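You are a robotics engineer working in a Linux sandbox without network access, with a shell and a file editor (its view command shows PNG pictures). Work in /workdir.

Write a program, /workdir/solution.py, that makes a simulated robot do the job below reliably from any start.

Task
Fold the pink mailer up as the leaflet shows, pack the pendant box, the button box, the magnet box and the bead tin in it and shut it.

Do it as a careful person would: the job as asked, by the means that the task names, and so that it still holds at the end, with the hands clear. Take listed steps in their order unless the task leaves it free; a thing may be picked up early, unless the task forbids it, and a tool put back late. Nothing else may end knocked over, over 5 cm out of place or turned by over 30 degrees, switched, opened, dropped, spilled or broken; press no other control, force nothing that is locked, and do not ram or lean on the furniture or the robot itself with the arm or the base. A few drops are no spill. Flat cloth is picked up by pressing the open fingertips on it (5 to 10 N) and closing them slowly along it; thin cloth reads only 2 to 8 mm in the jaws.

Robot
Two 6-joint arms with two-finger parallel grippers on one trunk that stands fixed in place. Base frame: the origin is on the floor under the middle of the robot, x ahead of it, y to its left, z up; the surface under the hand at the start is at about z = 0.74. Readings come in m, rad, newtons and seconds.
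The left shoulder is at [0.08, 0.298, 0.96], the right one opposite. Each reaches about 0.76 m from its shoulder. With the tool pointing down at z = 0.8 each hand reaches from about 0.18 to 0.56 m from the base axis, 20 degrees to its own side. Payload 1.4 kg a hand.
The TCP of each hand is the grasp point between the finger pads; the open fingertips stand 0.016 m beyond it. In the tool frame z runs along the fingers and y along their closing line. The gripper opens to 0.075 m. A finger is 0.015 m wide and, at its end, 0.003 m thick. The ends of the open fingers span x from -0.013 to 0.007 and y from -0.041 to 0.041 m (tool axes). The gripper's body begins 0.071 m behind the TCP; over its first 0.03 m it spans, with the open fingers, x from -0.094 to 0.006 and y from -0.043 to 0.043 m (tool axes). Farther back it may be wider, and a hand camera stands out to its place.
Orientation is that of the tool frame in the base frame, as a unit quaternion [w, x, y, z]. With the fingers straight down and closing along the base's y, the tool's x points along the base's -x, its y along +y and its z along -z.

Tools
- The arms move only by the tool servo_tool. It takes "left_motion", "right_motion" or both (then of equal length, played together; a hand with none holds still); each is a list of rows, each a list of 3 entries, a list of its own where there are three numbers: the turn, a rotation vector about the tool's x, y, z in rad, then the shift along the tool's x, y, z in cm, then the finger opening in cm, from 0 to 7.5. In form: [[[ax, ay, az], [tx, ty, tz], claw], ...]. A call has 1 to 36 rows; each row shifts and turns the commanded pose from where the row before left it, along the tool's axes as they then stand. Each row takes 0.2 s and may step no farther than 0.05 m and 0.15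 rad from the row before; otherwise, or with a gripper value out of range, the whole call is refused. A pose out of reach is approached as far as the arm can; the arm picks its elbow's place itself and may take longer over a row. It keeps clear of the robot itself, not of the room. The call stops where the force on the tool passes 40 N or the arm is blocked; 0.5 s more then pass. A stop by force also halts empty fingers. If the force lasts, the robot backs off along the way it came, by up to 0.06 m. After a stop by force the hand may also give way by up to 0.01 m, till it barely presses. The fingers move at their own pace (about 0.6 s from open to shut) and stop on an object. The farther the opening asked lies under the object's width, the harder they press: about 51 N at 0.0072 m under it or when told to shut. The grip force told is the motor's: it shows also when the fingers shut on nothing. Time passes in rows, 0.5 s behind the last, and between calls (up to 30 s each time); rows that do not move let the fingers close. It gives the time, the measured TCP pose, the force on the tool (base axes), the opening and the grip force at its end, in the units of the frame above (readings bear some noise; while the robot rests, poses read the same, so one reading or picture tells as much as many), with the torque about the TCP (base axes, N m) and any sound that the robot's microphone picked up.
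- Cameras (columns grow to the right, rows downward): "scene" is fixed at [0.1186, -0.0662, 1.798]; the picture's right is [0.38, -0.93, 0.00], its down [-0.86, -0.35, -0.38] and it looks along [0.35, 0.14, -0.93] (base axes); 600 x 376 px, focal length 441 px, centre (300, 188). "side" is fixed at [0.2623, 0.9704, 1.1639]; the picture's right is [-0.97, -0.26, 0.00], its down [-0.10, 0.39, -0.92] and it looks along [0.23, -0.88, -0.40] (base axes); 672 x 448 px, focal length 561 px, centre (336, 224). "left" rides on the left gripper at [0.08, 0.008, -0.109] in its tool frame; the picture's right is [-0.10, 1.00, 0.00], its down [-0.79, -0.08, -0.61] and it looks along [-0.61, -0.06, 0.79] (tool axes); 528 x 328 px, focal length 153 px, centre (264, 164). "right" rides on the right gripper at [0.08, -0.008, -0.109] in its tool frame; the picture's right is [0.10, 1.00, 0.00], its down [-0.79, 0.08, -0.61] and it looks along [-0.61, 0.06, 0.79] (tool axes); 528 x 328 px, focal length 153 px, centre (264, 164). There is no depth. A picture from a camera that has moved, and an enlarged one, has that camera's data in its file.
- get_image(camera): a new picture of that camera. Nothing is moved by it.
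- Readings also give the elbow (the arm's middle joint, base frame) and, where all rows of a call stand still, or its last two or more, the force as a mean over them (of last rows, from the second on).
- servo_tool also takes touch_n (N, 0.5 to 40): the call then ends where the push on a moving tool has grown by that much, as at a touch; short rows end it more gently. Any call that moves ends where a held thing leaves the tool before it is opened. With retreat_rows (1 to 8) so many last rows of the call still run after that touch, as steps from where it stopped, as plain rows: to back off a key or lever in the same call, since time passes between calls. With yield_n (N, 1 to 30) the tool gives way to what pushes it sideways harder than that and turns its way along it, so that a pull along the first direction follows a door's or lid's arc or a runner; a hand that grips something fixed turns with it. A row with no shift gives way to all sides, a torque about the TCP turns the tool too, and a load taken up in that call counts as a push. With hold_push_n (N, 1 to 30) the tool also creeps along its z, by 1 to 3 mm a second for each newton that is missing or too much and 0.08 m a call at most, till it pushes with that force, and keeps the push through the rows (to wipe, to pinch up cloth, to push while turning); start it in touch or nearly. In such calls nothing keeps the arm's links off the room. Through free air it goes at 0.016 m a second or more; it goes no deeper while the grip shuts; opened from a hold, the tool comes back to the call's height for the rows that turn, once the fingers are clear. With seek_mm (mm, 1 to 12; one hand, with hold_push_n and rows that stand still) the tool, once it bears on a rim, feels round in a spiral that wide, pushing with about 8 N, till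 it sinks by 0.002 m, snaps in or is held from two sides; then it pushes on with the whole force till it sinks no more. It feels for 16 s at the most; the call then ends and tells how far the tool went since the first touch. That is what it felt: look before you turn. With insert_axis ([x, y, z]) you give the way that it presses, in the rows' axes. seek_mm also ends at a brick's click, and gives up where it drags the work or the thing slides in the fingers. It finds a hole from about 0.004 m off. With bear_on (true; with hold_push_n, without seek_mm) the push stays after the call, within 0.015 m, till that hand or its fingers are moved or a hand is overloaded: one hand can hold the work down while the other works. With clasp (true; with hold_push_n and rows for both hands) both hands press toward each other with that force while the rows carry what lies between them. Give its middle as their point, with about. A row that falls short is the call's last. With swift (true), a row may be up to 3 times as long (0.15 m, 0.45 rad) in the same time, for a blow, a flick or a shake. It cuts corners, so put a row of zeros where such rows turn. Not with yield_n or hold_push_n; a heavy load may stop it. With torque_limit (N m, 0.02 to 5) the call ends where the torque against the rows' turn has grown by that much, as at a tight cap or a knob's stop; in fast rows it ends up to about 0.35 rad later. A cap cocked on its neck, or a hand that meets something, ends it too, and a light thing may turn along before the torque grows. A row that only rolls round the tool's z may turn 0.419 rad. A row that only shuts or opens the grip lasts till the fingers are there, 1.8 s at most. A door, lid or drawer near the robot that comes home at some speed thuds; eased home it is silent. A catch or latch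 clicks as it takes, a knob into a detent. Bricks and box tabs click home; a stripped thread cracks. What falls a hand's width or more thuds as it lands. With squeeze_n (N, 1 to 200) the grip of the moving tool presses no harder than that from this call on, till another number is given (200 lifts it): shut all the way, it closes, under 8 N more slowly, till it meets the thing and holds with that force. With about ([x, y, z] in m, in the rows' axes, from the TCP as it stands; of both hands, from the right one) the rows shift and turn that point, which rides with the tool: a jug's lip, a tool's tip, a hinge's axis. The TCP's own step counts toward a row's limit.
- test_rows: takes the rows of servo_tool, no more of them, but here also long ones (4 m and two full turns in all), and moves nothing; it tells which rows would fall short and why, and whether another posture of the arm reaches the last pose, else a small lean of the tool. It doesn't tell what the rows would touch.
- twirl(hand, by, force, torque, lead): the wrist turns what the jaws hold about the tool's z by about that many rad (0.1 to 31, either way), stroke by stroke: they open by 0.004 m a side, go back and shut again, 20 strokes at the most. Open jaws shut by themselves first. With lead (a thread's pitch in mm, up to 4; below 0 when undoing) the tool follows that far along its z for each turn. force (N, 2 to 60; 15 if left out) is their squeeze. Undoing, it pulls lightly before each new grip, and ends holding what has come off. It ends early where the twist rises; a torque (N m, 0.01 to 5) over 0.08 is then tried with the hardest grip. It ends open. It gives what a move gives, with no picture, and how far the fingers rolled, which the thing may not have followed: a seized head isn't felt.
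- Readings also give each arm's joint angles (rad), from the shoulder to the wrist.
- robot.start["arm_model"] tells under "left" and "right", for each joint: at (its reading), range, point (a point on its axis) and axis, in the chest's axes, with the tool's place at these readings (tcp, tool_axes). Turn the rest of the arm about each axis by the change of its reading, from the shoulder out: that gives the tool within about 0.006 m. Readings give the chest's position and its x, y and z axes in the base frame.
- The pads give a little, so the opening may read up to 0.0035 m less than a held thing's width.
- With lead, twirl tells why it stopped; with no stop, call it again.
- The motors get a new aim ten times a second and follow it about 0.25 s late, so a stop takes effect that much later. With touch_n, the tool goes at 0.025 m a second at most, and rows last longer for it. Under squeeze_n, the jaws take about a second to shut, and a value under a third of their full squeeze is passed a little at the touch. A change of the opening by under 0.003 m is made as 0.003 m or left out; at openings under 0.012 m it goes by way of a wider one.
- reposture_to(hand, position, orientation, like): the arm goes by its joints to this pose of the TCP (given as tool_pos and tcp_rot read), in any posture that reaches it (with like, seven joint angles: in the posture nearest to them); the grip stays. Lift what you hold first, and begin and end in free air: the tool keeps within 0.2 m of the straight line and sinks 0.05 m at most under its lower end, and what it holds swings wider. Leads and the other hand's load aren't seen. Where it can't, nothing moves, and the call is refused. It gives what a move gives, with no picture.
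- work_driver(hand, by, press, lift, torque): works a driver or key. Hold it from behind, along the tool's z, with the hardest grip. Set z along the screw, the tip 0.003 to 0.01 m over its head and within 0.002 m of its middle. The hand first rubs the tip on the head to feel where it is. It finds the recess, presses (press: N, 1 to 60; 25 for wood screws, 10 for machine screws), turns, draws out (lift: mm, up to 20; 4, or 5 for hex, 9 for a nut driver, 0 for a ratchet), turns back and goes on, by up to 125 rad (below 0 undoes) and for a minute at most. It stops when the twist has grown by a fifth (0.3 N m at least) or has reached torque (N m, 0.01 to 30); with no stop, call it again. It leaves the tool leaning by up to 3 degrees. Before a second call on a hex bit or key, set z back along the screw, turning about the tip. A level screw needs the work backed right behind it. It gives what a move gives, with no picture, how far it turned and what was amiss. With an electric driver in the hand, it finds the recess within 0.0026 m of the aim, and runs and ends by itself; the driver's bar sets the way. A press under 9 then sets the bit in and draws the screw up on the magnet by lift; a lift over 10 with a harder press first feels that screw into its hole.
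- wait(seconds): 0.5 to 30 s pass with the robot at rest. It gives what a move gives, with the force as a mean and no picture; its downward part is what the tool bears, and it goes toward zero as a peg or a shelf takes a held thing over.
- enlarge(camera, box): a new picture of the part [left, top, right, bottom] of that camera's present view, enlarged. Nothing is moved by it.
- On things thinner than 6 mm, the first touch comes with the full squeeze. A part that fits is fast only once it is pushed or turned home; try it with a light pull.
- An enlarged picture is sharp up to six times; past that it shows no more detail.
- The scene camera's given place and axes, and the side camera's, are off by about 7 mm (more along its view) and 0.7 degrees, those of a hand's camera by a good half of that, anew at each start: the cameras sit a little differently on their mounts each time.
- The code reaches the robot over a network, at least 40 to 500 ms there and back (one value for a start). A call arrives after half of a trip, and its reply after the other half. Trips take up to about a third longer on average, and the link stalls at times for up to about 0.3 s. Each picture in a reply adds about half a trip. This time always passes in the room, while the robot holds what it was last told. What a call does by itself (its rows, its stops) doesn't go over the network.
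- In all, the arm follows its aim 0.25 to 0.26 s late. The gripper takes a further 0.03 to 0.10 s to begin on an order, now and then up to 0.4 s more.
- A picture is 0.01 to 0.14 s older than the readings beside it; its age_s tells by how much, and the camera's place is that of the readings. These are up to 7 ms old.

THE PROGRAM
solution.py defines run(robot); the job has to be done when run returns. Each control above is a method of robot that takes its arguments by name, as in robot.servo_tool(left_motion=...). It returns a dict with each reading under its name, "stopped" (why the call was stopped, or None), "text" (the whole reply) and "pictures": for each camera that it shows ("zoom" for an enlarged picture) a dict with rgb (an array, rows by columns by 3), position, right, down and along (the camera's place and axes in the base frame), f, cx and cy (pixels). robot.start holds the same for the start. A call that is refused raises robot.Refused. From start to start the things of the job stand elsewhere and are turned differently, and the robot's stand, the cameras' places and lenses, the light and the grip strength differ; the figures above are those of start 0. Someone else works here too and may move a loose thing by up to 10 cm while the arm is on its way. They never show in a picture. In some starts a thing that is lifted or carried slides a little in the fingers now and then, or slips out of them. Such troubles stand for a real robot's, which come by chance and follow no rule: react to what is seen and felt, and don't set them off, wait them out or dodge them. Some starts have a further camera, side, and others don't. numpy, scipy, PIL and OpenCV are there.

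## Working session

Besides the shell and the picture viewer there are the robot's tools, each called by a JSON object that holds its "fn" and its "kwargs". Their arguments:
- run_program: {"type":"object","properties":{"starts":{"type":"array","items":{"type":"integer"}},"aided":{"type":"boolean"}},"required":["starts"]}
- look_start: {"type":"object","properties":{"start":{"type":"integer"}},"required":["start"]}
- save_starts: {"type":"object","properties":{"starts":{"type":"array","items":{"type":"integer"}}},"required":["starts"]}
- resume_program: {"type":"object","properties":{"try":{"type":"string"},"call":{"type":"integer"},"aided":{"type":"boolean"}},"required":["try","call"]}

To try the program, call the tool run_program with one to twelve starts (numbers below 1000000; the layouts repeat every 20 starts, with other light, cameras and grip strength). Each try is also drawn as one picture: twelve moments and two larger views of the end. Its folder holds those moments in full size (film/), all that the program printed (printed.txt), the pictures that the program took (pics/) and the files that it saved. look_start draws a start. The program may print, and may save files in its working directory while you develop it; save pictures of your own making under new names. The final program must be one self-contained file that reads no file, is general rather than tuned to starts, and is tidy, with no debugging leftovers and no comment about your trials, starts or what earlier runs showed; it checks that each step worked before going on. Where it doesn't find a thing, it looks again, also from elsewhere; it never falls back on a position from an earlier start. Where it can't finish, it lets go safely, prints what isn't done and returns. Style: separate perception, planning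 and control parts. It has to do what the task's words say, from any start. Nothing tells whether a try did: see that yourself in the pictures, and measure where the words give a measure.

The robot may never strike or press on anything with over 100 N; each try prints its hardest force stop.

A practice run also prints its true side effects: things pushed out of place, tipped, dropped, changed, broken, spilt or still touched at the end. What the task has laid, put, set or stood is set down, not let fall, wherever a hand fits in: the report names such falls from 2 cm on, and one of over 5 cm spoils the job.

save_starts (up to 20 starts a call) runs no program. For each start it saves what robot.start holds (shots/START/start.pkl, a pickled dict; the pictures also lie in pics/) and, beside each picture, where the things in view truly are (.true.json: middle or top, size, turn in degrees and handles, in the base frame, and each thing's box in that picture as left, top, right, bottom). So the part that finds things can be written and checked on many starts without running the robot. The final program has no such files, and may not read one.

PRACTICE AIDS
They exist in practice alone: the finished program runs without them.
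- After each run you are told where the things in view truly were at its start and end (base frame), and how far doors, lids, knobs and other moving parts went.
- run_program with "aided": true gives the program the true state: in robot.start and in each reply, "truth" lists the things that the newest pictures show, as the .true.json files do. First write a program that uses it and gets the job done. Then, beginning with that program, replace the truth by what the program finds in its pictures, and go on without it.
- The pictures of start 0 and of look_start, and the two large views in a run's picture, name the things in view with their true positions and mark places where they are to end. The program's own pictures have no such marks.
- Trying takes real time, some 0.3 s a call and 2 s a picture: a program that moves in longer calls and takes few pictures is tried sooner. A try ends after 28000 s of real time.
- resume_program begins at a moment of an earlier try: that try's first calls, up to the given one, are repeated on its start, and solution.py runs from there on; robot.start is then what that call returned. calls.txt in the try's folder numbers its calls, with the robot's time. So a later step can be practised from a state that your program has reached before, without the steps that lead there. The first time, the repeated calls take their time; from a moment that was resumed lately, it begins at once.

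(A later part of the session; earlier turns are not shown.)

```bash
cd /workdir; sed -n 1700,2110p solution.py
```

```text
    def carry(self, x):
        """Moves the blank by the left hand's hold on its inner wall."""
        self.box = in_place(self.box, x)
        self.arms.go("left", on_handle(self.box), speed=100)
        self.arms.settle("left", on_handle(self.box), rounds=1)

    def bring_to(self, x):
        if not is_near(self.box, in_place(self.box, x), 20, 6):
            self.grip("left", on_handle(self.box))
            self.carry(x)
            self.let_go("left")
            self.look()

    def crease_wall(self, wall):
        self.grip("left", on_handle(self.box))
        self.carry(FRONT_PLACE if wall == "front" else self.first_place().origin[0])
        self.crease_by_ear(wall, 66)
        if wall == "back":
            self.carry(BACK_PLACE)
        self.let_go("left")

    def crease_by_ear(self, wall, goal, bend=45.0, slope=17.0):
        """The left hand lifts the blank, so that the right one can pinch an ear and turn the wall up by it."""
        arms, box = self.arms, self.box
        ready = offset(box, on_ear(box, wall, 0, bend, 50, 6), (6, 0, 0))
        aside = offset(box, ready, (50, 0, 8))
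        arms.move({"left": [on_handle(box), on_handle(box, 0, slope)], "right": [shifted(aside, 110 * UP), shifted(aside, 60 * UP)]})
        arms.go("right", aside, ready, speed=100)
        arms.move({"left": [on_handle(box)], "right": [on_ear(box, wall, 0, bend, 50, 2)]}, speed=120)
        self.busy.add("right")
        arms.go("right", *[on_ear(box, wall, 0, bend, w, 2) for w in (40, 30, 20, 10)], on_ear(box, wall, 0, bend), squeeze_n=FULL_SQUEEZE)
        arms.wait(0.5)
        self.check_grip("right")
        arms.go("right", *[shifted(on_ear(box, wall, a, bend), -UP) for a in np.linspace(0, goal, 9)[1:]], speed=100)
        arms.wait(3)
        rest = (goal - 15) * 0.62
        arms.go("right", on_ear(box, wall, rest + 15, bend), on_ear(box, wall, rest + 4, bend - 12), speed=100)
        self.let_go("right", depth=38)
        box.folds.update({wall: rest - 3, f"right {wall} ear": 0.7 * (bend - 15)})

    def overfold(self, wall, pose_at, goal, force):
        """The right hand presses a wall down toward the base, harder while it stands too high, till the fold has taken a set."""
        arms, side = self.arms, 1 if wall == "back" else -1
        pressing = self.exerting("right", pose_at(goal), force * vec(0, -0.3 * side, -1))
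        arms.go("right", self.exerting("right", pose_at(141), force / 2 * vec(0, -0.5 * side, -1)), pressing, speed=40)
        for _ in range(6):
            high = height_over_wall(self.box, wall, goal, arms.tip("right")) - 4.5
            arms.go("right", shifted(pressing, -np.clip(1.5 * high, -4, 10) * UP), speed=40)
        arms.wait(2)

    def lean_lid(self, hand, goal, way):
        """Turns the upright back wall to an angle by a wing of its lid: forward (way 1) or back (way -1)."""
        arms, box, s = self.arms, self.box, SIDE[hand]
        ready = against_wing(box, hand, box.folds["back"] - 10 * way, way)
        arms.go(hand, offset(box, ready, (s * 60, 0, 10)), ready)
        arms.go(hand, against_wing(box, hand, goal, way), speed=60)
        arms.go(hand, ready, offset(box, ready, (s * 60, 0, 10)))
        box.folds["back"] = min(goal, 91)

    def raise_back(self):
        self.bring_to(BACK_PLACE)
        arms, box, start = self.arms, self.box, self.box.folds["back"]

        def at(a):
            return behind_back_wall(box, a)

        self.pin("left", -145, 0, 28)
        under = at(start - 8)
        arms.go("right", offset(box, under, (150, -60, 50)), offset(box, under, (120, 0, 0)), under)
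        angles = [start + 5] + [a for a in (45, 60, 70, 80, 90, 100, 110, 118, 125, 132) if a > start + 10]
        arms.go("right", *[self.exerting("right", at(a), np.interp(a, (100, 132), (1.3, 4)) * vec(0, -sin(a), cos(a))) for a in angles], speed=120)
        self.overfold("back", at, 154, 11)
        arms.go("right", *[at(a) for a in (132, 125, 118, 105, 90, 75)], offset(box, at(75), (170, 0, 0)))
        box.folds.update({"back": 91, "left back ear": -22, "right back ear": -22})
        self.lift_off("left")

    def tilt_back(self):
        """Leans the lid back, out of the wrists' way."""
        self.pin("left", -145, 0, 28)
        self.lean_lid("right", 81, -1)
        self.lift_off("left")

    def raise_front(self):
        self.bring_to(FRONT_PLACE)
        arms, box, start = self.arms, self.box, self.box.folds["front"]

        def at(a):
            return before_front_wall(box, a)

        self.pin("left", -145, 0, 28)
        arms.go("right", offset(box, at(start), (0, -10, 100)), offset(box, at(start), (0, -18, 25)), offset(box, at(start), (0, -14, 0)))
        angles = [start] + [a for a in (45, 58, 70, 80, 90, 105, 120, 132) if a > start + 5]
        arms.go("right", *[self.exerting("right", at(a), 4 * vec(0, sin(a), cos(a))) for a in angles], speed=80)
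        self.overfold("front", at, 155, 10)
        arms.go("right", *[at(a) for a in (130, 110, 90, 75)], offset(box, at(75), (0, -10, 80)))
        box.folds.update({"front": 87, "left front ear": -12, "right front ear": -8})
        self.lift_off("left")

    def push_round(self, hand, pose_at, start, goal, dwell):
        """Takes a fingertip along an arc against a fold, harder if it lags, and stays at its end while the fold takes a set."""
        arms, force = self.arms, 2.0
        angles = np.linspace(start, goal, 2 + int(abs(goal - start) / 26))

        def along(a):
            return unit(fingertip(pose_at(a + 1)) - fingertip(pose_at(a)))

        self.track()
        for first, last in zip(angles, angles[1:]):
            arms.go(hand, *[loaded(hand, pose_at(a), force * along(a)) for a in ((first + last) / 2, last)], speed=70)
            self.track()
            force = np.clip(force + 0.15 * (fingertip(pose_at(last)) - arms.tip(hand)) @ along(last), 1, 6)
        arms.settle(hand, pose_at(goal))
        arms.wait(dwell)

    def start_back_ear(self, hand, goal=105.0):
        self.hold(OTHER[hand])
        arms, box, s = self.arms, self.box, SIDE[hand]
        start = box.folds[hand + " back ear"] - 8
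        behind = under_wing(box, hand, start, 22)
        arms.go(hand, offset(box, behind, (s * 65, 0, 100)), offset(box, behind, (s * 60, 0, 20)), behind)
        self.push_round(hand, lambda a: under_wing(box, hand, a), start, goal, 2)
        clear = under_wing(box, hand, 45, 12)
        arms.go(hand, under_wing(box, hand, 75), clear, offset(box, clear, (s * 45, 0, 25)), offset(box, clear, (s * 60, -20, 80)))
        box.folds[hand + " back ear"] = 56

    def fold_ear(self, hand, wall):
        self.hold(OTHER[hand])
        arms, box, ear = self.arms, self.box, f"{hand} {wall} ear"
        start = box.folds[ear]
        goal = (167 if wall == "back" else 150) + (4 if start > 72 else 0)
        ready = outside_ear(box, hand, wall, min(start, 80), 13)
        arms.go(hand, offset(box, backed(ready, 80), (0, 0, 30)), backed(ready, 70), ready)
        self.push_round(hand, lambda a: outside_ear(box, hand, wall, a), start, goal, 4)
        clear = outside_ear(box, hand, wall, 85, 10)
        arms.go(hand, *[outside_ear(box, hand, wall, a) for a in (130, 110, 95)], clear, backed(clear, 80), speed=120)
        box.folds[ear] = 93

    def right_back_wall(self, hand):
        self.hold(OTHER[hand])
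        self.lean_lid(hand, 88, 1)

    def crease_outer(self, hand, goal=78.0):
        """Turns the outer wall up by the creased inner one."""
        self.hold(OTHER[hand])
        arms, box, s = self.arms, self.box, SIDE[hand]
        fold = box.folds[hand + " top"] + box.folds[hand + " inner"]
        self.grip(hand, on_inner(box, hand, box.folds[hand + " outer"], max(fold, 30)))
        angles = np.linspace(0, goal, 8)[1:]
        self.against_hold(hand, [on_inner(box, hand, a, 34 - a / 6) for a in angles], [1.5 * vec(-s * sin(a), 0, cos(a)) for a in angles], speed=120)
        arms.wait(3)
        self.against_hold(hand, [on_inner(box, hand, a, 34 - a / 6) for a in (66, 55, 44)], (0, 0, 0), speed=120)
        self.let_go(hand, depth=35)
        box.folds.update(with_side(box, hand, 37, 32).folds)

    def roll_side(self, hand):
        """Raises the outer wall, turns the inner one over the ears, and squeezes the two together."""
        arms, box, s = self.arms, self.box, SIDE[hand]
        ready = offset(box, scooping(box, hand, 42), (s * 100, 0, 0))
        arms.go(hand, offset(box, ready, (0, 0, 60)), ready)
        self.against_hold(hand, [scooping(box, hand, 42)], (-s * 1.5, 0, 0), -s, speed=100)
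        self.against_hold(hand, [scooping(box, hand, a) for a in (52, 62, 72, 81, 90)], [(-s * f, 0, 0) for f in (2, 2.5, 3, 3.5, 4)], -s, speed=70)
        self.track()
        self.against_hold(hand, [squeezing(box, hand, fold) for fold in (95, 105, 120, 135, 150, 160)], (-s * 3, 0, 0), -s, speed=70)
        self.track()
        self.against_hold(hand, [over_side_wall(box, hand, w, z) for w, z in ((26, 27), (16, 24))], (-s * 1, 0, 0), speed=60)
        self.track()

    def press_wall(self, hand, z, force, w, roll, **options):
        """The palm bears on a rolled wall. The more the hand is rolled, the harder its inner fingertip pushes outward."""
        pose = loaded(hand, over_side_wall(self.box, hand, w, z, roll), -force * UP, point=PALM)
        self.arms.go(hand, self.exerting(hand, pose, (SIDE[hand] * 0.7 * roll, 0, 0), SIDE[hand]), speed=40, may_stop=True, **options)

    def press_home(self, hand):
        self.press_wall(hand, 9, 6, 16, 2)
        self.arms.wait(1)
        self.arms.go(hand, over_side_wall(self.box, hand, 16, 13), over_side_wall(self.box, hand, 16, 22), speed=60)

    def lock_side(self, hand):
        """Presses the rolled wall down till its tab stands on the base, squeezes the tab over its slot, and lets it sink in.

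        The roll widens as it goes down, and so the fingers have to be a little open for that."""
        self.hold(OTHER[hand])
        arms, box = self.arms, self.box
        if box.folds[hand + " outer"] < 80:
            arms.heard = ""
            self.roll_side(hand)
        else:
            arms.go(hand, backed(over_side_wall(box, hand, 50, 30), 80), over_side_wall(box, hand, 50, 30))
        self.busy.add(hand)
        for squeeze, force in ((25, 7), (40, 4), (25, 12)):
            self.press_wall(hand, 20, 0, 13, 3)
            self.press_wall(hand, 14, 0, 13, 3)
            self.press_wall(hand, 9, force, 16.5, 4)
            for _ in range(2):
                self.press_wall(hand, 9, force, 0, 1, squeeze_n=squeeze)
                arms.wait(1.5)
                self.press_wall(hand, 9, force, 0, 6)
                self.press_wall(hand, 9, force, 13.5, 6, squeeze_n=FULL_SQUEEZE)
                arms.wait(1)
                if "click" in arms.heard:
                    self.press_home(hand)
                    box.folds.update({name: 90.0 for name in side_panels(hand)})
                    self.locked += side_panels(hand)
                    return
        self.press_wall(hand, 22, 0, 16, 0)
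        raise Failure("the tab of the %s wall did not click home" % hand)

    def raise_walls(self):
        """The front and back walls. The inner walls are creased first, since the hands hold the blank by them."""
        self.crease_side("left")
        self.achieve("back", 20, 18, self.crease_wall, "back")
        self.achieve("back", 87, 80, self.raise_back)
        if self.box.folds["back"] > 85:
            self.attempt(self.tilt_back)
            self.look("back")
        self.achieve("front", 20, 18, self.crease_wall, "front")
        self.crease_side("right")
        self.achieve("front", 80, 76, self.raise_front)

    def fold_ears(self, hand):
        self.achieve(hand + " back ear", 35, 30, self.start_back_ear, hand)
        self.achieve(hand + " back ear", 88, 75, self.fold_ear, hand, "back")
        self.achieve(hand + " front ear", 84, 75, self.fold_ear, hand, "front")

    def build_side(self, hand):
        for _ in range(3):
            self.achieve(hand + " outer", 28, 24, self.crease_outer, hand)
            if not self.locked:
                self.achieve("back", 85, 78, self.right_back_wall, hand)
            if self.attempt(self.lock_side, hand):
                self.let_go(hand, depth=55)
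                self.look()
                return
            self.box.folds.update({hand + " outer": 51, hand + " top": 38, hand + " inner": 71})
            self.look(hand + " outer", hand + " inner")
        raise Failure("could not lock the %s wall" % hand)


class Closing(Folding):
    """Steps 6 and 7 of the leaflet."""

    def hold_tuck(self, hand):
        """Holds the lid by its tuck flap, with the other hand free."""
        if hand not in self.busy:
            self.grip(hand, on_tuck(self.box, hand), 50, 45)
        if OTHER[hand] in self.busy:
            self.let_go(OTHER[hand])

    def fold_wing(self, hand, goal=163.0):
        """Sweeps a wing round with one finger, by opening and shutting the hand, while the other finger backs the lid."""
        self.hold_tuck(OTHER[hand])
        arms, box = self.arms, self.box
        start = box.folds[hand + " wing"]
        ready = round_wing(box, hand, start, 14)
        arms.go(hand, offset(box, backed(ready, 65), (0, -40, 0)), backed(ready, 45), ready)
        for angles in (np.linspace(start, 90, 7), np.linspace(105, goal, 5)):
            arms.go(hand, *[round_wing(box, hand, a) for a in angles], speed=50)
        arms.wait(4)
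        clear = round_wing(box, hand, 80)
        arms.go(hand, *[round_wing(box, hand, a) for a in (145, 125, 105)], clear, backed(clear, 60), speed=100)
        box.folds[hand + " wing"] = 98

    def press_rim(self, hand, force=14):
        pose = on_rim(self.box, hand)
        if hand not in self.busy:
            self.arms.go(hand, shifted(backed(pose, 70), 20 * UP), shifted(pose, 10 * UP))
            self.arms.settle(hand, shifted(pose, 10 * UP))
            self.arms.go(hand, pose, speed=50)
        self.busy.add(hand)
        self.arms.go(hand, loaded(hand, pose, -force * UP), speed=50)

    def fold_tuck(self, hand, goal=101.0):
        if hand not in self.busy:
            self.grip(hand, on_tuck(self.box, hand), 50, 45)
        self.press_rim(OTHER[hand])
        arms, box = self.arms, self.box
        now = box.folds["lid"], box.folds["tuck"]
        arms.go(hand, *[on_tuck(with_lid(box, *folds), hand) for folds in np.linspace(now, (-20, goal), 8)[1:]], speed=100)
        arms.wait(4)
        arms.go(hand, *[on_tuck(with_lid(box, *folds), hand) for folds in ((-12, 80), (-5, 62))], speed=100)
        self.let_go(hand, depth=45)
        box.folds.update({"lid": -3, "tuck": 57})

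    def shut_lid(self, hand):
        """Squeezes the tuck toward the lid till its tip has passed behind the front wall, then presses the lid down."""
        self.press_rim(OTHER[hand])
        arms, box = self.arms, self.box
        ready = over_ridge(box, hand, 8, 12)
        arms.go(hand, offset(box, backed(ready, 40), (0, -10, 15)), ready)
        states = [(box.folds["lid"], box.folds["tuck"], 8), (2, 85, 2), (10, 107, -2), (36, 109, 15), (59, 108, 30)]
        for first, last in zip(states, states[1:]):
            arms.go(hand, *[over_ridge(with_lid(box, lid, tuck), hand, tilt) for lid, tuck, tilt in np.linspace(first, last, 4)[1:]], speed=60)
        self.press_lid(hand, 62, 66, 70, 77, 84, 90)

    def press_again(self, hand):
        self.press_rim(OTHER[hand])
        self.arms.go(hand, *[shifted(on_lid(self.box, hand, 77), z * UP) for z in (70, 25)])
        self.press_lid(hand, 77, 84, 90)

    def press_lid(self, hand, *angles):
        for lid, force in [(lid, 2 + (lid - 62) / 14) for lid in angles] + [(90, 8)]:
            self.arms.go(hand, self.exerting(hand, on_lid(self.box, hand, lid), force * vec(0, -cos(lid), -sin(lid)), -SIDE[hand]), speed=50)
        self.arms.wait(4)
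        self.box.folds.update({"lid": 90, "tuck": 90})
        self.lift_off(*HANDS, height=70)

    def bend_flaps(self):
        self.look()
        self.achieve("right wing", 86, 78, self.fold_wing, "right")
        self.achieve("left wing", 86, 78, self.fold_wing, "left")
        self.achieve("tuck", 45, 35, self.fold_tuck, "right")

    def shut(self):
        """A lid that is nearly down is pressed again; one that has sprung up is opened by its tuck flap for another try."""
        for _ in range(4):
            if 20 < self.box.folds["lid"] < 70:
                self.attempt(self.fold_tuck, "right")
                self.look("lid", "tuck")
                self.bend_flaps()
            self.attempt(self.shut_lid if self.box.folds["lid"] < 70 else self.press_again, "right")
            self.look("lid")
            if self.box.folds["lid"] >= 85:
                return
        raise Failure("the lid stays at %.0f degrees" % self.box.folds["lid"])


class Job(Closing):
    def survey(self):
        """Looks at the flat blank from several postures, which shows the errors of arms and cameras."""
        stations = ((330, 300, 170, 5, 0, 0), (420, 250, 90, 35, 10, 0), (300, 130, 110, 5, 25, 70), (450, 130, 120, 15, 0, 80),
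                    (320, 200, 70, 20, 15, 20))
        for station in stations:
            self.step_aside({hand: over_table(hand, *station) for hand in HANDS})
            self.box = self.eyes.find_flat(self.box) or self.box
        if not self.box:
            raise Failure("could not find the blank")

    def first_place(self):
        """Where the flat blank is worked on: on the table, and short of what stands behind."""
        return Mailer((min(max(335, self.table.front + 50), self.table.back - 318), 0, TABLE), -90)

    def clear_table(self):
        self.find_items(*ITEMS)
        self.clear = clearance(self.table, self.box, self.first_place())
        for name in ITEMS:
            if self.clear[self.table.cells(self.items[name].xy)] < 50:
                self.park(name)

    def place_blank(self):
        goal = self.first_place()
        for _ in range(9):
            self.step_aside({hand: at_rest(goal, hand) for hand in HANDS})
            box = self.eyes.find_flat(self.box)
            if box:
                self.box = box
            else:
                self.look()
            if np.linalg.norm(self.box.origin - goal.origin) < 10 and abs(wrap(self.box.yaw - goal.yaw)) < 3:
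                return
            self.slide(next_stroke(self.box, goal))
        raise Failure("could not slide the blank into place")

    def lay_out(self):
        self.place_blank()
        self.survey()

    def set_ready(self):
        self.hold("left", PACKING_PLACE)
        self.arms.go("left", backed(self.held, 0, 16), over_side_wall(self.box, "left", 16, 24), speed=60, may_stop=True)
        self.press_home("left")  # the hold may have drawn its tab up a little
        self.let_go("left", depth=55)
        self.look()

    def steps(self):
        return [("find the blank", self.survey),
                ("make room for it", self.clear_table),
                ("slide it into place", self.lay_out),
                ("raise the front and back walls", self.raise_walls),
                ("fold the left ears in", lambda: self.fold_ears("left")),
                ("roll and lock the left wall", lambda: self.build_side("left")),
                ("fold the right ears in", lambda: self.fold_ears("right")),
                ("roll and lock the right wall", lambda: self.build_side("right")),
                ("set the mailer ready for packing", self.set_ready),
                ("pack the four things", self.pack),
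                ("bend the lid's flaps", self.bend_flaps),
                ("shut the lid", self.shut)]

    def carry_out(self, step):
        """A step that fails gets one more try, after a fresh look."""
        if not self.attempt(step):
            if self.box:
                self.look()
            step()


def run(robot):
    job = Job(robot)
    steps = job.steps()
    try:
        while steps:
            job.carry_out(steps[0][1])
            del steps[0]
    except Failure as failure:
        print("Giving up:", failure)
        job.withdraw(*HANDS)
    for doubt in job.doubts:
        print("Not certain:", doubt)
    print("Not done: " + "; ".join(name for name, _ in steps) if steps else "The mailer is folded, packed and shut.")
```

```bash
cd /workdir; python3 -m pyflakes solution.py 2>&1 | head; cp solution.py dev/clean_091.py
```

```text
python3.13: No module named pyflakes
```

{"fn": "run_program", "kwargs": {"starts": [100,101,102,103,104,105,106,107,108,109]}}

```text
start 100: the program ran to its end; ended at 826 s after 578 calls; force stops 0; side effects: none; picture: runs/091_start100/film.png
truly, at the start (base frame, m): pink mailer middle [0.404, 0.18, 0.741], turned -75.0 degrees; pendant box middle [0.603, 0.42, 0.748], turned 7.0 degrees; pink mailer inside top [0.408, 0.181, 0.743], turned -75.0 degrees; button box middle [0.437, 0.498, 0.748], turned -37.0 degrees; magnet box middle [0.436, -0.228, 0.748], turned -112.0 degrees; bead tin middle [0.577, -0.066, 0.748], turned 3.0 degrees; pink mailer left wall top middle [0.36, 0.338, 0.741], turned to 0.0 degrees (shut 90.0, open 0.0); pink mailer left outer wall middle [0.371, 0.298, 0.741], turned to -0.0 degrees (shut 90.0, open 0.0); pink mailer left inner wall middle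 [0.349, 0.377, 0.741], turned to 0.0 degrees (shut 90.0, open 0.0); pink mailer left front ear middle [0.291, 0.256, 0.741], turned to -0.0 degrees (shut 90.0, open 0.0); pink mailer left back ear middle [0.462, 0.303, 0.741], turned to 0.0 degrees (shut 90.0, open 0.0); pink mailer front wall middle [0.317, 0.156, 0.741], turned to -0.0 degrees (shut 90.0, open 0.0); pink mailer back wall middle [0.491, 0.204, 0.741], turned to -0.0 degrees (shut 90.0, open 0.0); pink mailer left lid wing middle [0.548, 0.324, 0.741], turned to 0.0 degrees (shut 90.0, open 0.0); pink mailer lid middle [0.576, 0.227, 0.741], turned to -0.0 degrees (shut 90.0, open 0.0); pink mailer right front ear middle [0.346, 0.057, 0.741], turned to -0.0 degrees (shut 90.0, open 0.0)
truly, at the end (base frame, m): pink mailer middle [0.407, 0.009, 0.741], turned -92.0 degrees; pendant box middle [0.405, 0.011, 0.751], turned -2.0 degrees; pink mailer inside top [0.411, 0.008, 0.743], turned -92.0 degrees; button box middle [0.402, 0.009, 0.766], turned -1.0 degrees; magnet box middle [0.402, 0.006, 0.782], turned -92.0 degrees; bead tin middle [0.403, 0.006, 0.797], turned -21.0 degrees; pink mailer left wall top middle [0.41, 0.089, 0.818], turned to 91.1 degrees (shut 90.0, open 0.0); pink mailer right wall top middle [0.404, -0.072, 0.818], turned to 92.7 degrees (shut 90.0, open 0.0); pink mailer left front ear middle [0.381, 0.09, 0.779], turned to 89.5 degrees (shut 90.0, open 0.0); pink mailer left outer wall middle [0.41, 0.092, 0.78], turned to 89.7 degrees (shut 90.0, open 0.0); pink mailer left inner wall middle [0.41, 0.085, 0.781], turned to 88.4 degrees (shut 90.0, open 0.0); pink mailer right front ear middle [0.375, -0.071, 0.779], turned to 89.5 degrees (shut 90.0, open 0.0); pink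 mailer left lid wing middle [0.412, 0.078, 0.788], turned to 94.3 degrees (shut 90.0, open 0.0); pink mailer right outer wall middle [0.404, -0.075, 0.78], turned to 89.7 degrees (shut 90.0, open 0.0); pink mailer left back ear middle [0.438, 0.088, 0.778], turned to 89.7 degrees (shut 90.0, open 0.0); pink mailer right inner wall middle [0.405, -0.068, 0.781], turned to 86.7 degrees (shut 90.0, open 0.0)
truly, parts that move: pink mailer left wall top turns from 90 (shut) to 0 (open) degrees: 0 at the start, -0.4 to 94.8 on the way, 91.1 at the end; pink mailer left outer wall turns from 90 (shut) to 0 (open) degrees: -0 at the start, -0.1 to 90.3 on the way, 89.7 at the end; pink mailer left inner wall turns from 90 (shut) to 0 (open) degrees: 0 at the start, 0 to 137.2 on the way, 88.4 at the end; pink mailer left front ear turns from 90 (shut) to 0 (open) degrees: -0 at the start, -31.4 to 158.2 on the way, 89.5 at the end; pink mailer left back ear turns from 90 (shut) to 0 (open) degrees: 0 at the start, -56.2 to 159 on the way, 89.7 at the end; pink mailer front wall turns from 90 (shut) to 0 (open) degrees: -0 at the start, -0 to 149.6 on the way, 89.3 at the end; pink mailer back wall turns from 90 (shut) to 0 (open) degrees: -0 at the start, -0.5 to 155.9 on the way, 89.4 at the end; pink mailer left lid wing turns from 90 (shut) to 0 (open) degrees: 0 at the start, 0 to 163.1 on the way, 94.3 at the end
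The mailer is folded, packed and shut.

start 101: the program ran to its end; ended at 1054 s after 568 calls; force stops 0; side effects: none; picture: runs/091_start101/film.png
truly, at the start (base frame, m): pink mailer middle [0.315, 0.096, 0.741], turned -98.0 degrees; pendant box middle [0.278, 0.519, 0.748], turned 160.0 degrees; pink mailer inside top [0.319, 0.096, 0.743], turned -98.0 degrees; button box middle [0.452, 0.287, 0.748], turned -60.0 degrees; magnet box middle [0.39, -0.192, 0.748], turned -57.0 degrees; bead tin middle [0.259, -0.237, 0.748], turned 36.0 degrees; pink mailer right outer wall middle [0.298, -0.024, 0.741], turned to -0.0 degrees (shut 90.0, open 0.0); pink mailer left wall top middle [0.338, 0.259, 0.741], turned to 0.0 degrees (shut 90.0, open 0.0); pink mailer left outer wall middle [0.332, 0.217, 0.741], turned to -0.0 degrees (shut 90.0, open 0.0); pink mailer right wall top middle [0.293, -0.066, 0.741], turned to 0.0 degrees (shut 90.0, open 0.0); pink mailer right front ear middle [0.213, 0.007, 0.741], turned to -0.0 degrees (shut 90.0, open 0.0); pink mailer left inner wall middle [0.344, 0.299, 0.741], turned to 0.0 degrees (shut 90.0, open 0.0); pink mailer left front ear middle [0.242, 0.21, 0.741], turned to -0.0 degrees (shut 90.0, open 0.0); pink mailer right inner wall middle [0.287, -0.106, 0.741], turned to 0.0 degrees (shut 90.0, open 0.0); pink mailer right back ear middle [0.389, -0.018, 0.741], turned to 0.0 degrees (shut 90.0, open 0.0); pink mailer left back ear middle [0.417, 0.186, 0.741], turned to 0.0 degrees (shut 90.0, open 0.0)
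truly, at the end (base frame, m): pink mailer middle [0.413, 0.01, 0.741], turned -92.0 degrees; pendant box middle [0.408, 0.014, 0.751], turned 179.0 degrees; pink mailer inside top [0.417, 0.01, 0.743], turned -92.0 degrees; button box middle [0.407, 0.014, 0.766], turned -1.0 degrees; magnet box middle [0.408, 0.01, 0.782], turned -91.0 degrees; bead tin middle [0.407, 0.009, 0.797], turned 19.0 degrees; pink mailer left wall top middle [0.416, 0.09, 0.818], turned to 91.1 degrees (shut 90.0, open 0.0); pink mailer right wall top middle [0.411, -0.07, 0.818], turned to 92.5 degrees (shut 90.0, open 0.0); pink mailer left front ear middle [0.387, 0.091, 0.779], turned to 89.8 degrees (shut 90.0, open 0.0); pink mailer left outer wall middle [0.416, 0.093, 0.78], turned to 89.7 degrees (shut 90.0, open 0.0); pink mailer left inner wall middle [0.415, 0.086, 0.781], turned to 88.3 degrees (shut 90.0, open 0.0); pink mailer left lid wing middle [0.418, 0.08, 0.788], turned to 94.3 degrees (shut 90.0, open 0.0); pink mailer right front ear middle [0.382, -0.069, 0.779], turned to 89.5 degrees (shut 90.0, open 0.0); pink mailer right outer wall middle [0.411, -0.074, 0.78], turned to 89.7 degrees (shut 90.0, open 0.0); pink mailer left back ear middle [0.444, 0.089, 0.778], turned to 90.0 degrees (shut 90.0, open 0.0); pink mailer right inner wall middle [0.411, -0.067, 0.781], turned to 87.0 degrees (shut 90.0, open 0.0)
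truly, parts that move: pink mailer right outer wall turns from 90 (shut) to 0 (open) degrees: -0 at the start, -0.6 to 90.4 on the way, 89.7 at the end; pink mailer left wall top turns from 90 (shut) to 0 (open) degrees: 0 at the start, -0.4 to 94.6 on the way, 91.1 at the end; pink mailer left outer wall turns from 90 (shut) to 0 (open) degrees: -0 at the start, -0.1 to 90.4 on the way, 89.7 at the end; pink mailer right wall top turns from 90 (shut) to 0 (open) degrees: 0 at the start, -0.3 to 94.9 on the way, 92.5 at the end; pink mailer right front ear turns from 90 (shut) to 0 (open) degrees: -0 at the start, -42.1 to 163.6 on the way, 89.5 at the end; pink mailer left inner wall turns from 90 (shut) to 0 (open) degrees: 0 at the start, 0 to 138.1 on the way, 88.3 at the end; pink mailer left front ear turns from 90 (shut) to 0 (open) degrees: -0 at the start, -42.2 to 154.9 on the way, 89.8 at the end; pink mailer right inner wall turns from 90 (shut) to 0 (open) degrees: 0 at the start, 0 to 136.3 on the way, 87 at the end
The mailer is folded, packed and shut.

start 102: the program ran to its end; ended at 949 s after 591 calls; force stops 0; side effects: none; picture: runs/091_start102/film.png
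truly, at the start (base frame, m): pink mailer middle [0.497, -0.066, 0.741], turned -36.0 degrees; pendant box middle [0.348, 0.298, 0.748], turned 89.0 degrees; pink mailer inside top [0.499, -0.063, 0.743], turned -36.0 degrees; button box middle [0.456, 0.28, 0.748], turned -98.0 degrees; magnet box middle [0.321, -0.323, 0.748], turned 168.0 degrees; bead tin middle [0.549, -0.307, 0.748], turned -94.0 degrees; pink mailer left inner wall middle [0.331, 0.054, 0.741], turned to 0.0 degrees (shut 90.0, open 0.0); pink mailer left wall top middle [0.364, 0.03, 0.741], turned to 0.0 degrees (shut 90.0, open 0.0); pink mailer left back ear middle [0.466, 0.066, 0.741], turned to 0.0 degrees (shut 90.0, open 0.0); pink mailer left lid wing middle [0.52, 0.136, 0.741], turned to 0.0 degrees (shut 90.0, open 0.0); pink mailer left outer wall middle [0.398, 0.006, 0.741], turned to -0.0 degrees (shut 90.0, open 0.0); pink mailer left front ear middle [0.362, -0.077, 0.741], turned to -0.0 degrees (shut 90.0, open 0.0); pink mailer front wall middle [0.444, -0.139, 0.741], turned to -0.0 degrees (shut 90.0, open 0.0); pink mailer back wall middle [0.55, 0.007, 0.741], turned to -0.0 degrees (shut 90.0, open 0.0); pink mailer lid middle [0.602, 0.079, 0.741], turned to -0.0 degrees (shut 90.0, open 0.0); pink mailer tuck flap middle [0.651, 0.147, 0.741], turned to -0.0 degrees (shut 90.0, open 0.0)
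truly, at the end (base frame, m): pink mailer middle [0.406, -0.009, 0.741], turned -92.0 degrees; pendant box middle [0.401, -0.008, 0.751], turned 88.0 degrees; pink mailer inside top [0.41, -0.009, 0.743], turned -92.0 degrees; button box middle [0.401, -0.008, 0.766], turned -92.0 degrees; magnet box middle [0.405, -0.012, 0.782], turned 179.0 degrees; bead tin middle [0.407, -0.012, 0.797], turned -67.0 degrees; pink mailer left wall top middle [0.409, 0.071, 0.818], turned to 92.4 degrees (shut 90.0, open 0.0); pink mailer right wall top middle [0.403, -0.089, 0.818], turned to 93.6 degrees (shut 90.0, open 0.0); pink mailer left front ear middle [0.38, 0.072, 0.779], turned to 89.7 degrees (shut 90.0, open 0.0); pink mailer left outer wall middle [0.409, 0.074, 0.78], turned to 89.7 degrees (shut 90.0, open 0.0); pink mailer left inner wall middle [0.408, 0.067, 0.781], turned to 87.1 degrees (shut 90.0, open 0.0); pink mailer right front ear middle [0.374, -0.088, 0.779], turned to 89.5 degrees (shut 90.0, open 0.0); pink mailer right outer wall middle [0.402, -0.093, 0.78], turned to 89.7 degrees (shut 90.0, open 0.0); pink mailer left lid wing middle [0.411, 0.06, 0.788], turned to 94.9 degrees (shut 90.0, open 0.0); pink mailer right inner wall middle [0.403, -0.085, 0.78], turned to 85.8 degrees (shut 90.0, open 0.0); pink mailer left back ear middle [0.436, 0.07, 0.778], turned to 89.5 degrees (shut 90.0, open 0.0)
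truly, parts that move: pink mailer left inner wall turns from 90 (shut) to 0 (open) degrees: 0 at the start, -0.1 to 136.5 on the way, 87.1 at the end; pink mailer left wall top turns from 90 (shut) to 0 (open) degrees: 0 at the start, -0.3 to 94.9 on the way, 92.4 at the end; pink mailer left back ear turns from 90 (shut) to 0 (open) degrees: 0 at the start, -52.1 to 152.9 on the way, 89.5 at the end; pink mailer left lid wing turns from 90 (shut) to 0 (open) degrees: 0 at the start, 0 to 164.2 on the way, 94.9 at the end; pink mailer left outer wall turns from 90 (shut) to 0 (open) degrees: -0 at the start, -0.1 to 90.4 on the way, 89.7 at the end; pink mailer left front ear turns from 90 (shut) to 0 (open) degrees: -0 at the start, -30.4 to 158.3 on the way, 89.7 at the end; pink mailer front wall turns from 90 (shut) to 0 (open) degrees: -0 at the start, -0.2 to 149.3 on the way, 89.3 at the end; pink mailer back wall turns from 90 (shut) to 0 (open) degrees: -0 at the start, -0.5 to 154.6 on the way, 89.3 at the end
The mailer is folded, packed and shut.

start 103: the program ran to its end; ended at 854 s after 572 calls; force stops 0; side effects: none; picture: runs/091_start103/film.png
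truly, at the start (base frame, m): pink mailer middle [0.353, -0.019, 0.741], turned -69.0 degrees; pendant box middle [0.447, 0.404, 0.748], turned -177.0 degrees; pink mailer inside top [0.356, -0.017, 0.743], turned -69.0 degrees; button box middle [0.418, 0.262, 0.748], turned -9.0 degrees; magnet box middle [0.533, -0.173, 0.748], turned -53.0 degrees; bead tin middle [0.32, -0.257, 0.748], turned -112.0 degrees; pink mailer right front ear middle [0.306, -0.146, 0.741], turned to -0.0 degrees (shut 90.0, open 0.0); pink mailer left wall top middle [0.295, 0.135, 0.741], turned to 0.0 degrees (shut 90.0, open 0.0); pink mailer left outer wall middle [0.31, 0.096, 0.741], turned to -0.0 degrees (shut 90.0, open 0.0); pink mailer left inner wall middle [0.28, 0.173, 0.741], turned to 0.0 degrees (shut 90.0, open 0.0); pink mailer right outer wall middle [0.395, -0.133, 0.741], turned to -0.0 degrees (shut 90.0, open 0.0); pink mailer front wall middle [0.269, -0.05, 0.741], turned to -0.0 degrees (shut 90.0, open 0.0); pink mailer left back ear middle [0.399, 0.109, 0.741], turned to 0.0 degrees (shut 90.0, open 0.0); pink mailer right wall top middle [0.41, -0.172, 0.741], turned to 0.0 degrees (shut 90.0, open 0.0); pink mailer left front ear middle [0.234, 0.047, 0.741], turned to -0.0 degrees (shut 90.0, open 0.0); pink mailer right inner wall middle [0.425, -0.21, 0.741], turned to 0.0 degrees (shut 90.0, open 0.0)
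truly, at the end (base frame, m): pink mailer middle [0.414, 0.001, 0.741], turned -90.0 degrees; pendant box middle [0.411, 0.003, 0.751], turned 180.0 degrees; pink mailer inside top [0.418, 0.001, 0.743], turned -90.0 degrees; button box middle [0.411, 0.004, 0.766], turned -1.0 degrees; magnet box middle [0.412, 0.0, 0.782], turned -90.0 degrees; bead tin middle [0.409, 0.0, 0.797], turned -132.0 degrees; pink mailer left wall top middle [0.414, 0.082, 0.818], turned to 91.1 degrees (shut 90.0, open 0.0); pink mailer right wall top middle [0.413, -0.079, 0.818], turned to 92.4 degrees (shut 90.0, open 0.0); pink mailer left front ear middle [0.385, 0.082, 0.779], turned to 89.5 degrees (shut 90.0, open 0.0); pink mailer left outer wall middle [0.414, 0.085, 0.78], turned to 89.7 degrees (shut 90.0, open 0.0); pink mailer right front ear middle [0.384, -0.079, 0.779], turned to 89.5 degrees (shut 90.0, open 0.0); pink mailer left inner wall middle [0.414, 0.078, 0.781], turned to 88.4 degrees (shut 90.0, open 0.0); pink mailer right outer wall middle [0.413, -0.082, 0.78], turned to 89.7 degrees (shut 90.0, open 0.0); pink mailer left lid wing middle [0.417, 0.071, 0.788], turned to 95.1 degrees (shut 90.0, open 0.0); pink mailer right inner wall middle [0.413, -0.075, 0.781], turned to 87.1 degrees (shut 90.0, open 0.0); pink mailer left back ear middle [0.442, 0.082, 0.778], turned to 89.5 degrees (shut 90.0, open 0.0)
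truly, parts that move: pink mailer right front ear turns from 90 (shut) to 0 (open) degrees: -0 at the start, -49.4 to 164.7 on the way, 89.5 at the end; pink mailer left wall top turns from 90 (shut) to 0 (open) degrees: 0 at the start, 0 to 95 on the way, 91.1 at the end; pink mailer left outer wall turns from 90 (shut) to 0 (open) degrees: -0 at the start, -0.1 to 90.4 on the way, 89.7 at the end; pink mailer left inner wall turns from 90 (shut) to 0 (open) degrees: 0 at the start, 0 to 137.6 on the way, 88.4 at the end; pink mailer right outer wall turns from 90 (shut) to 0 (open) degrees: -0 at the start, -0.5 to 90.4 on the way, 89.7 at the end; pink mailer front wall turns from 90 (shut) to 0 (open) degrees: -0 at the start, -0 to 154.2 on the way, 89.3 at the end; pink mailer left back ear turns from 90 (shut) to 0 (open) degrees: 0 at the start, -48.7 to 155.1 on the way, 89.5 at the end; pink mailer right wall top turns from 90 (shut) to 0 (open) degrees: 0 at the start, -0.1 to 94.8 on the way, 92.4 at the end
The mailer is folded, packed and shut.

start 104: the program ran to its end; ended at 845 s after 589 calls; force stops 0; side effects: none; picture: runs/091_start104/film.png
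truly, at the start (base frame, m): pink mailer middle [0.469, 0.158, 0.741], turned 146.0 degrees; pendant box middle [0.276, 0.398, 0.748], turned -74.0 degrees; pink mailer inside top [0.467, 0.155, 0.743], turned 146.0 degrees; button box middle [0.514, 0.508, 0.748], turned 72.0 degrees; magnet box middle [0.318, -0.232, 0.748], turned 157.0 degrees; bead tin middle [0.479, -0.243, 0.748], turned -100.0 degrees; pink mailer right wall top middle [0.333, 0.25, 0.741], turned to 0.0 degrees (shut 90.0, open 0.0); pink mailer right outer wall middle [0.368, 0.226, 0.741], turned to -0.0 degrees (shut 90.0, open 0.0); pink mailer right inner wall middle [0.299, 0.272, 0.741], turned to 0.0 degrees (shut 90.0, open 0.0); pink mailer right back ear middle [0.334, 0.142, 0.741], turned to 0.0 degrees (shut 90.0, open 0.0); pink mailer tuck flap middle [0.322, -0.06, 0.741], turned to -0.0 degrees (shut 90.0, open 0.0); pink mailer right front ear middle [0.433, 0.289, 0.741], turned to -0.0 degrees (shut 90.0, open 0.0); pink mailer lid middle [0.369, 0.01, 0.741], turned to -0.0 degrees (shut 90.0, open 0.0); pink mailer right lid wing middle [0.287, 0.067, 0.741], turned to 0.0 degrees (shut 90.0, open 0.0); pink mailer back wall middle [0.419, 0.083, 0.741], turned to -0.0 degrees (shut 90.0, open 0.0); pink mailer front wall middle [0.519, 0.232, 0.741], turned to -0.0 degrees (shut 90.0, open 0.0)
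truly, at the end (base frame, m): pink mailer middle [0.413, 0.007, 0.741], turned -92.0 degrees; pendant box middle [0.41, 0.009, 0.751], turned 179.0 degrees; pink mailer inside top [0.417, 0.007, 0.743], turned -92.0 degrees; button box middle [0.409, 0.009, 0.766], turned -1.0 degrees; magnet box middle [0.416, 0.003, 0.782], turned 179.0 degrees; bead tin middle [0.416, 0.003, 0.797], turned -107.0 degrees; pink mailer left wall top middle [0.416, 0.087, 0.818], turned to 91.1 degrees (shut 90.0, open 0.0); pink mailer right wall top middle [0.411, -0.073, 0.819], turned to 89.5 degrees (shut 90.0, open 0.0); pink mailer left front ear middle [0.387, 0.088, 0.779], turned to 89.8 degrees (shut 90.0, open 0.0); pink mailer left outer wall middle [0.416, 0.091, 0.78], turned to 89.7 degrees (shut 90.0, open 0.0); pink mailer right front ear middle [0.382, -0.072, 0.779], turned to 89.5 degrees (shut 90.0, open 0.0); pink mailer right outer wall middle [0.411, -0.076, 0.78], turned to 89.7 degrees (shut 90.0, open 0.0); pink mailer left inner wall middle [0.416, 0.083, 0.781], turned to 88.4 degrees (shut 90.0, open 0.0); pink mailer left lid wing middle [0.418, 0.078, 0.788], turned to 93.0 degrees (shut 90.0, open 0.0); pink mailer right inner wall middle [0.411, -0.069, 0.781], turned to 90.0 degrees (shut 90.0, open 0.0); pink mailer right lid wing middle [0.414, -0.064, 0.788], turned to 92.6 degrees (shut 90.0, open 0.0)
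truly, parts that move: pink mailer right wall top turns from 90 (shut) to 0 (open) degrees: 0 at the start, -0.3 to 90.9 on the way, 89.5 at the end; pink mailer right outer wall turns from 90 (shut) to 0 (open) degrees: -0 at the start, -0.5 to 90.4 on the way, 89.7 at the end; pink mailer right inner wall turns from 90 (shut) to 0 (open) degrees: 0 at the start, 0 to 139.1 on the way, 90 at the end; pink mailer right back ear turns from 90 (shut) to 0 (open) degrees: 0 at the start, -44.7 to 157.8 on the way, 89.5 at the end; pink mailer tuck flap turns from 90 (shut) to 0 (open) degrees: -0 at the start, -1.8 to 119.8 on the way, 88.2 at the end; pink mailer right front ear turns from 90 (shut) to 0 (open) degrees: -0 at the start, -29.6 to 156.7 on the way, 89.5 at the end; pink mailer lid turns from 90 (shut) to 0 (open) degrees: -0 at the start, -10 to 91.5 on the way, 91.5 at the end; pink mailer right lid wing turns from 90 (shut) to 0 (open) degrees: 0 at the start, -1 to 160.8 on the way, 92.6 at the end
The mailer is folded, packed and shut.

start 105: the program ran to its end; ended at 872 s after 572 calls; force stops 0; side effects: none; picture: runs/091_start105/film.png
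truly, at the start (base frame, m): pink mailer middle [0.423, -0.032, 0.741], turned -96.0 degrees; pendant box middle [0.632, 0.16, 0.748], turned -98.0 degrees; pink mailer inside top [0.427, -0.032, 0.743], turned -96.0 degrees; button box middle [0.475, 0.319, 0.748], turned -107.0 degrees; magnet box middle [0.453, -0.412, 0.748], turned -133.0 degrees; bead tin middle [0.314, -0.251, 0.748], turned 121.0 degrees; pink mailer right front ear middle [0.323, -0.124, 0.741], turned to -0.0 degrees (shut 90.0, open 0.0); pink mailer right outer wall middle [0.409, -0.153, 0.741], turned to -0.0 degrees (shut 90.0, open 0.0); pink mailer right wall top middle [0.404, -0.194, 0.741], turned to 0.0 degrees (shut 90.0, open 0.0); pink mailer front wall middle [0.334, -0.021, 0.741], turned to -0.0 degrees (shut 90.0, open 0.0); pink mailer right inner wall middle [0.399, -0.235, 0.741], turned to 0.0 degrees (shut 90.0, open 0.0); pink mailer right back ear middle [0.499, -0.144, 0.741], turned to 0.0 degrees (shut 90.0, open 0.0); pink mailer left front ear middle [0.346, 0.081, 0.741], turned to -0.0 degrees (shut 90.0, open 0.0); pink mailer back wall middle [0.512, -0.042, 0.741], turned to -0.0 degrees (shut 90.0, open 0.0); pink mailer left outer wall middle [0.436, 0.09, 0.741], turned to -0.0 degrees (shut 90.0, open 0.0); pink mailer right lid wing middle [0.587, -0.151, 0.741], turned to 0.0 degrees (shut 90.0, open 0.0)
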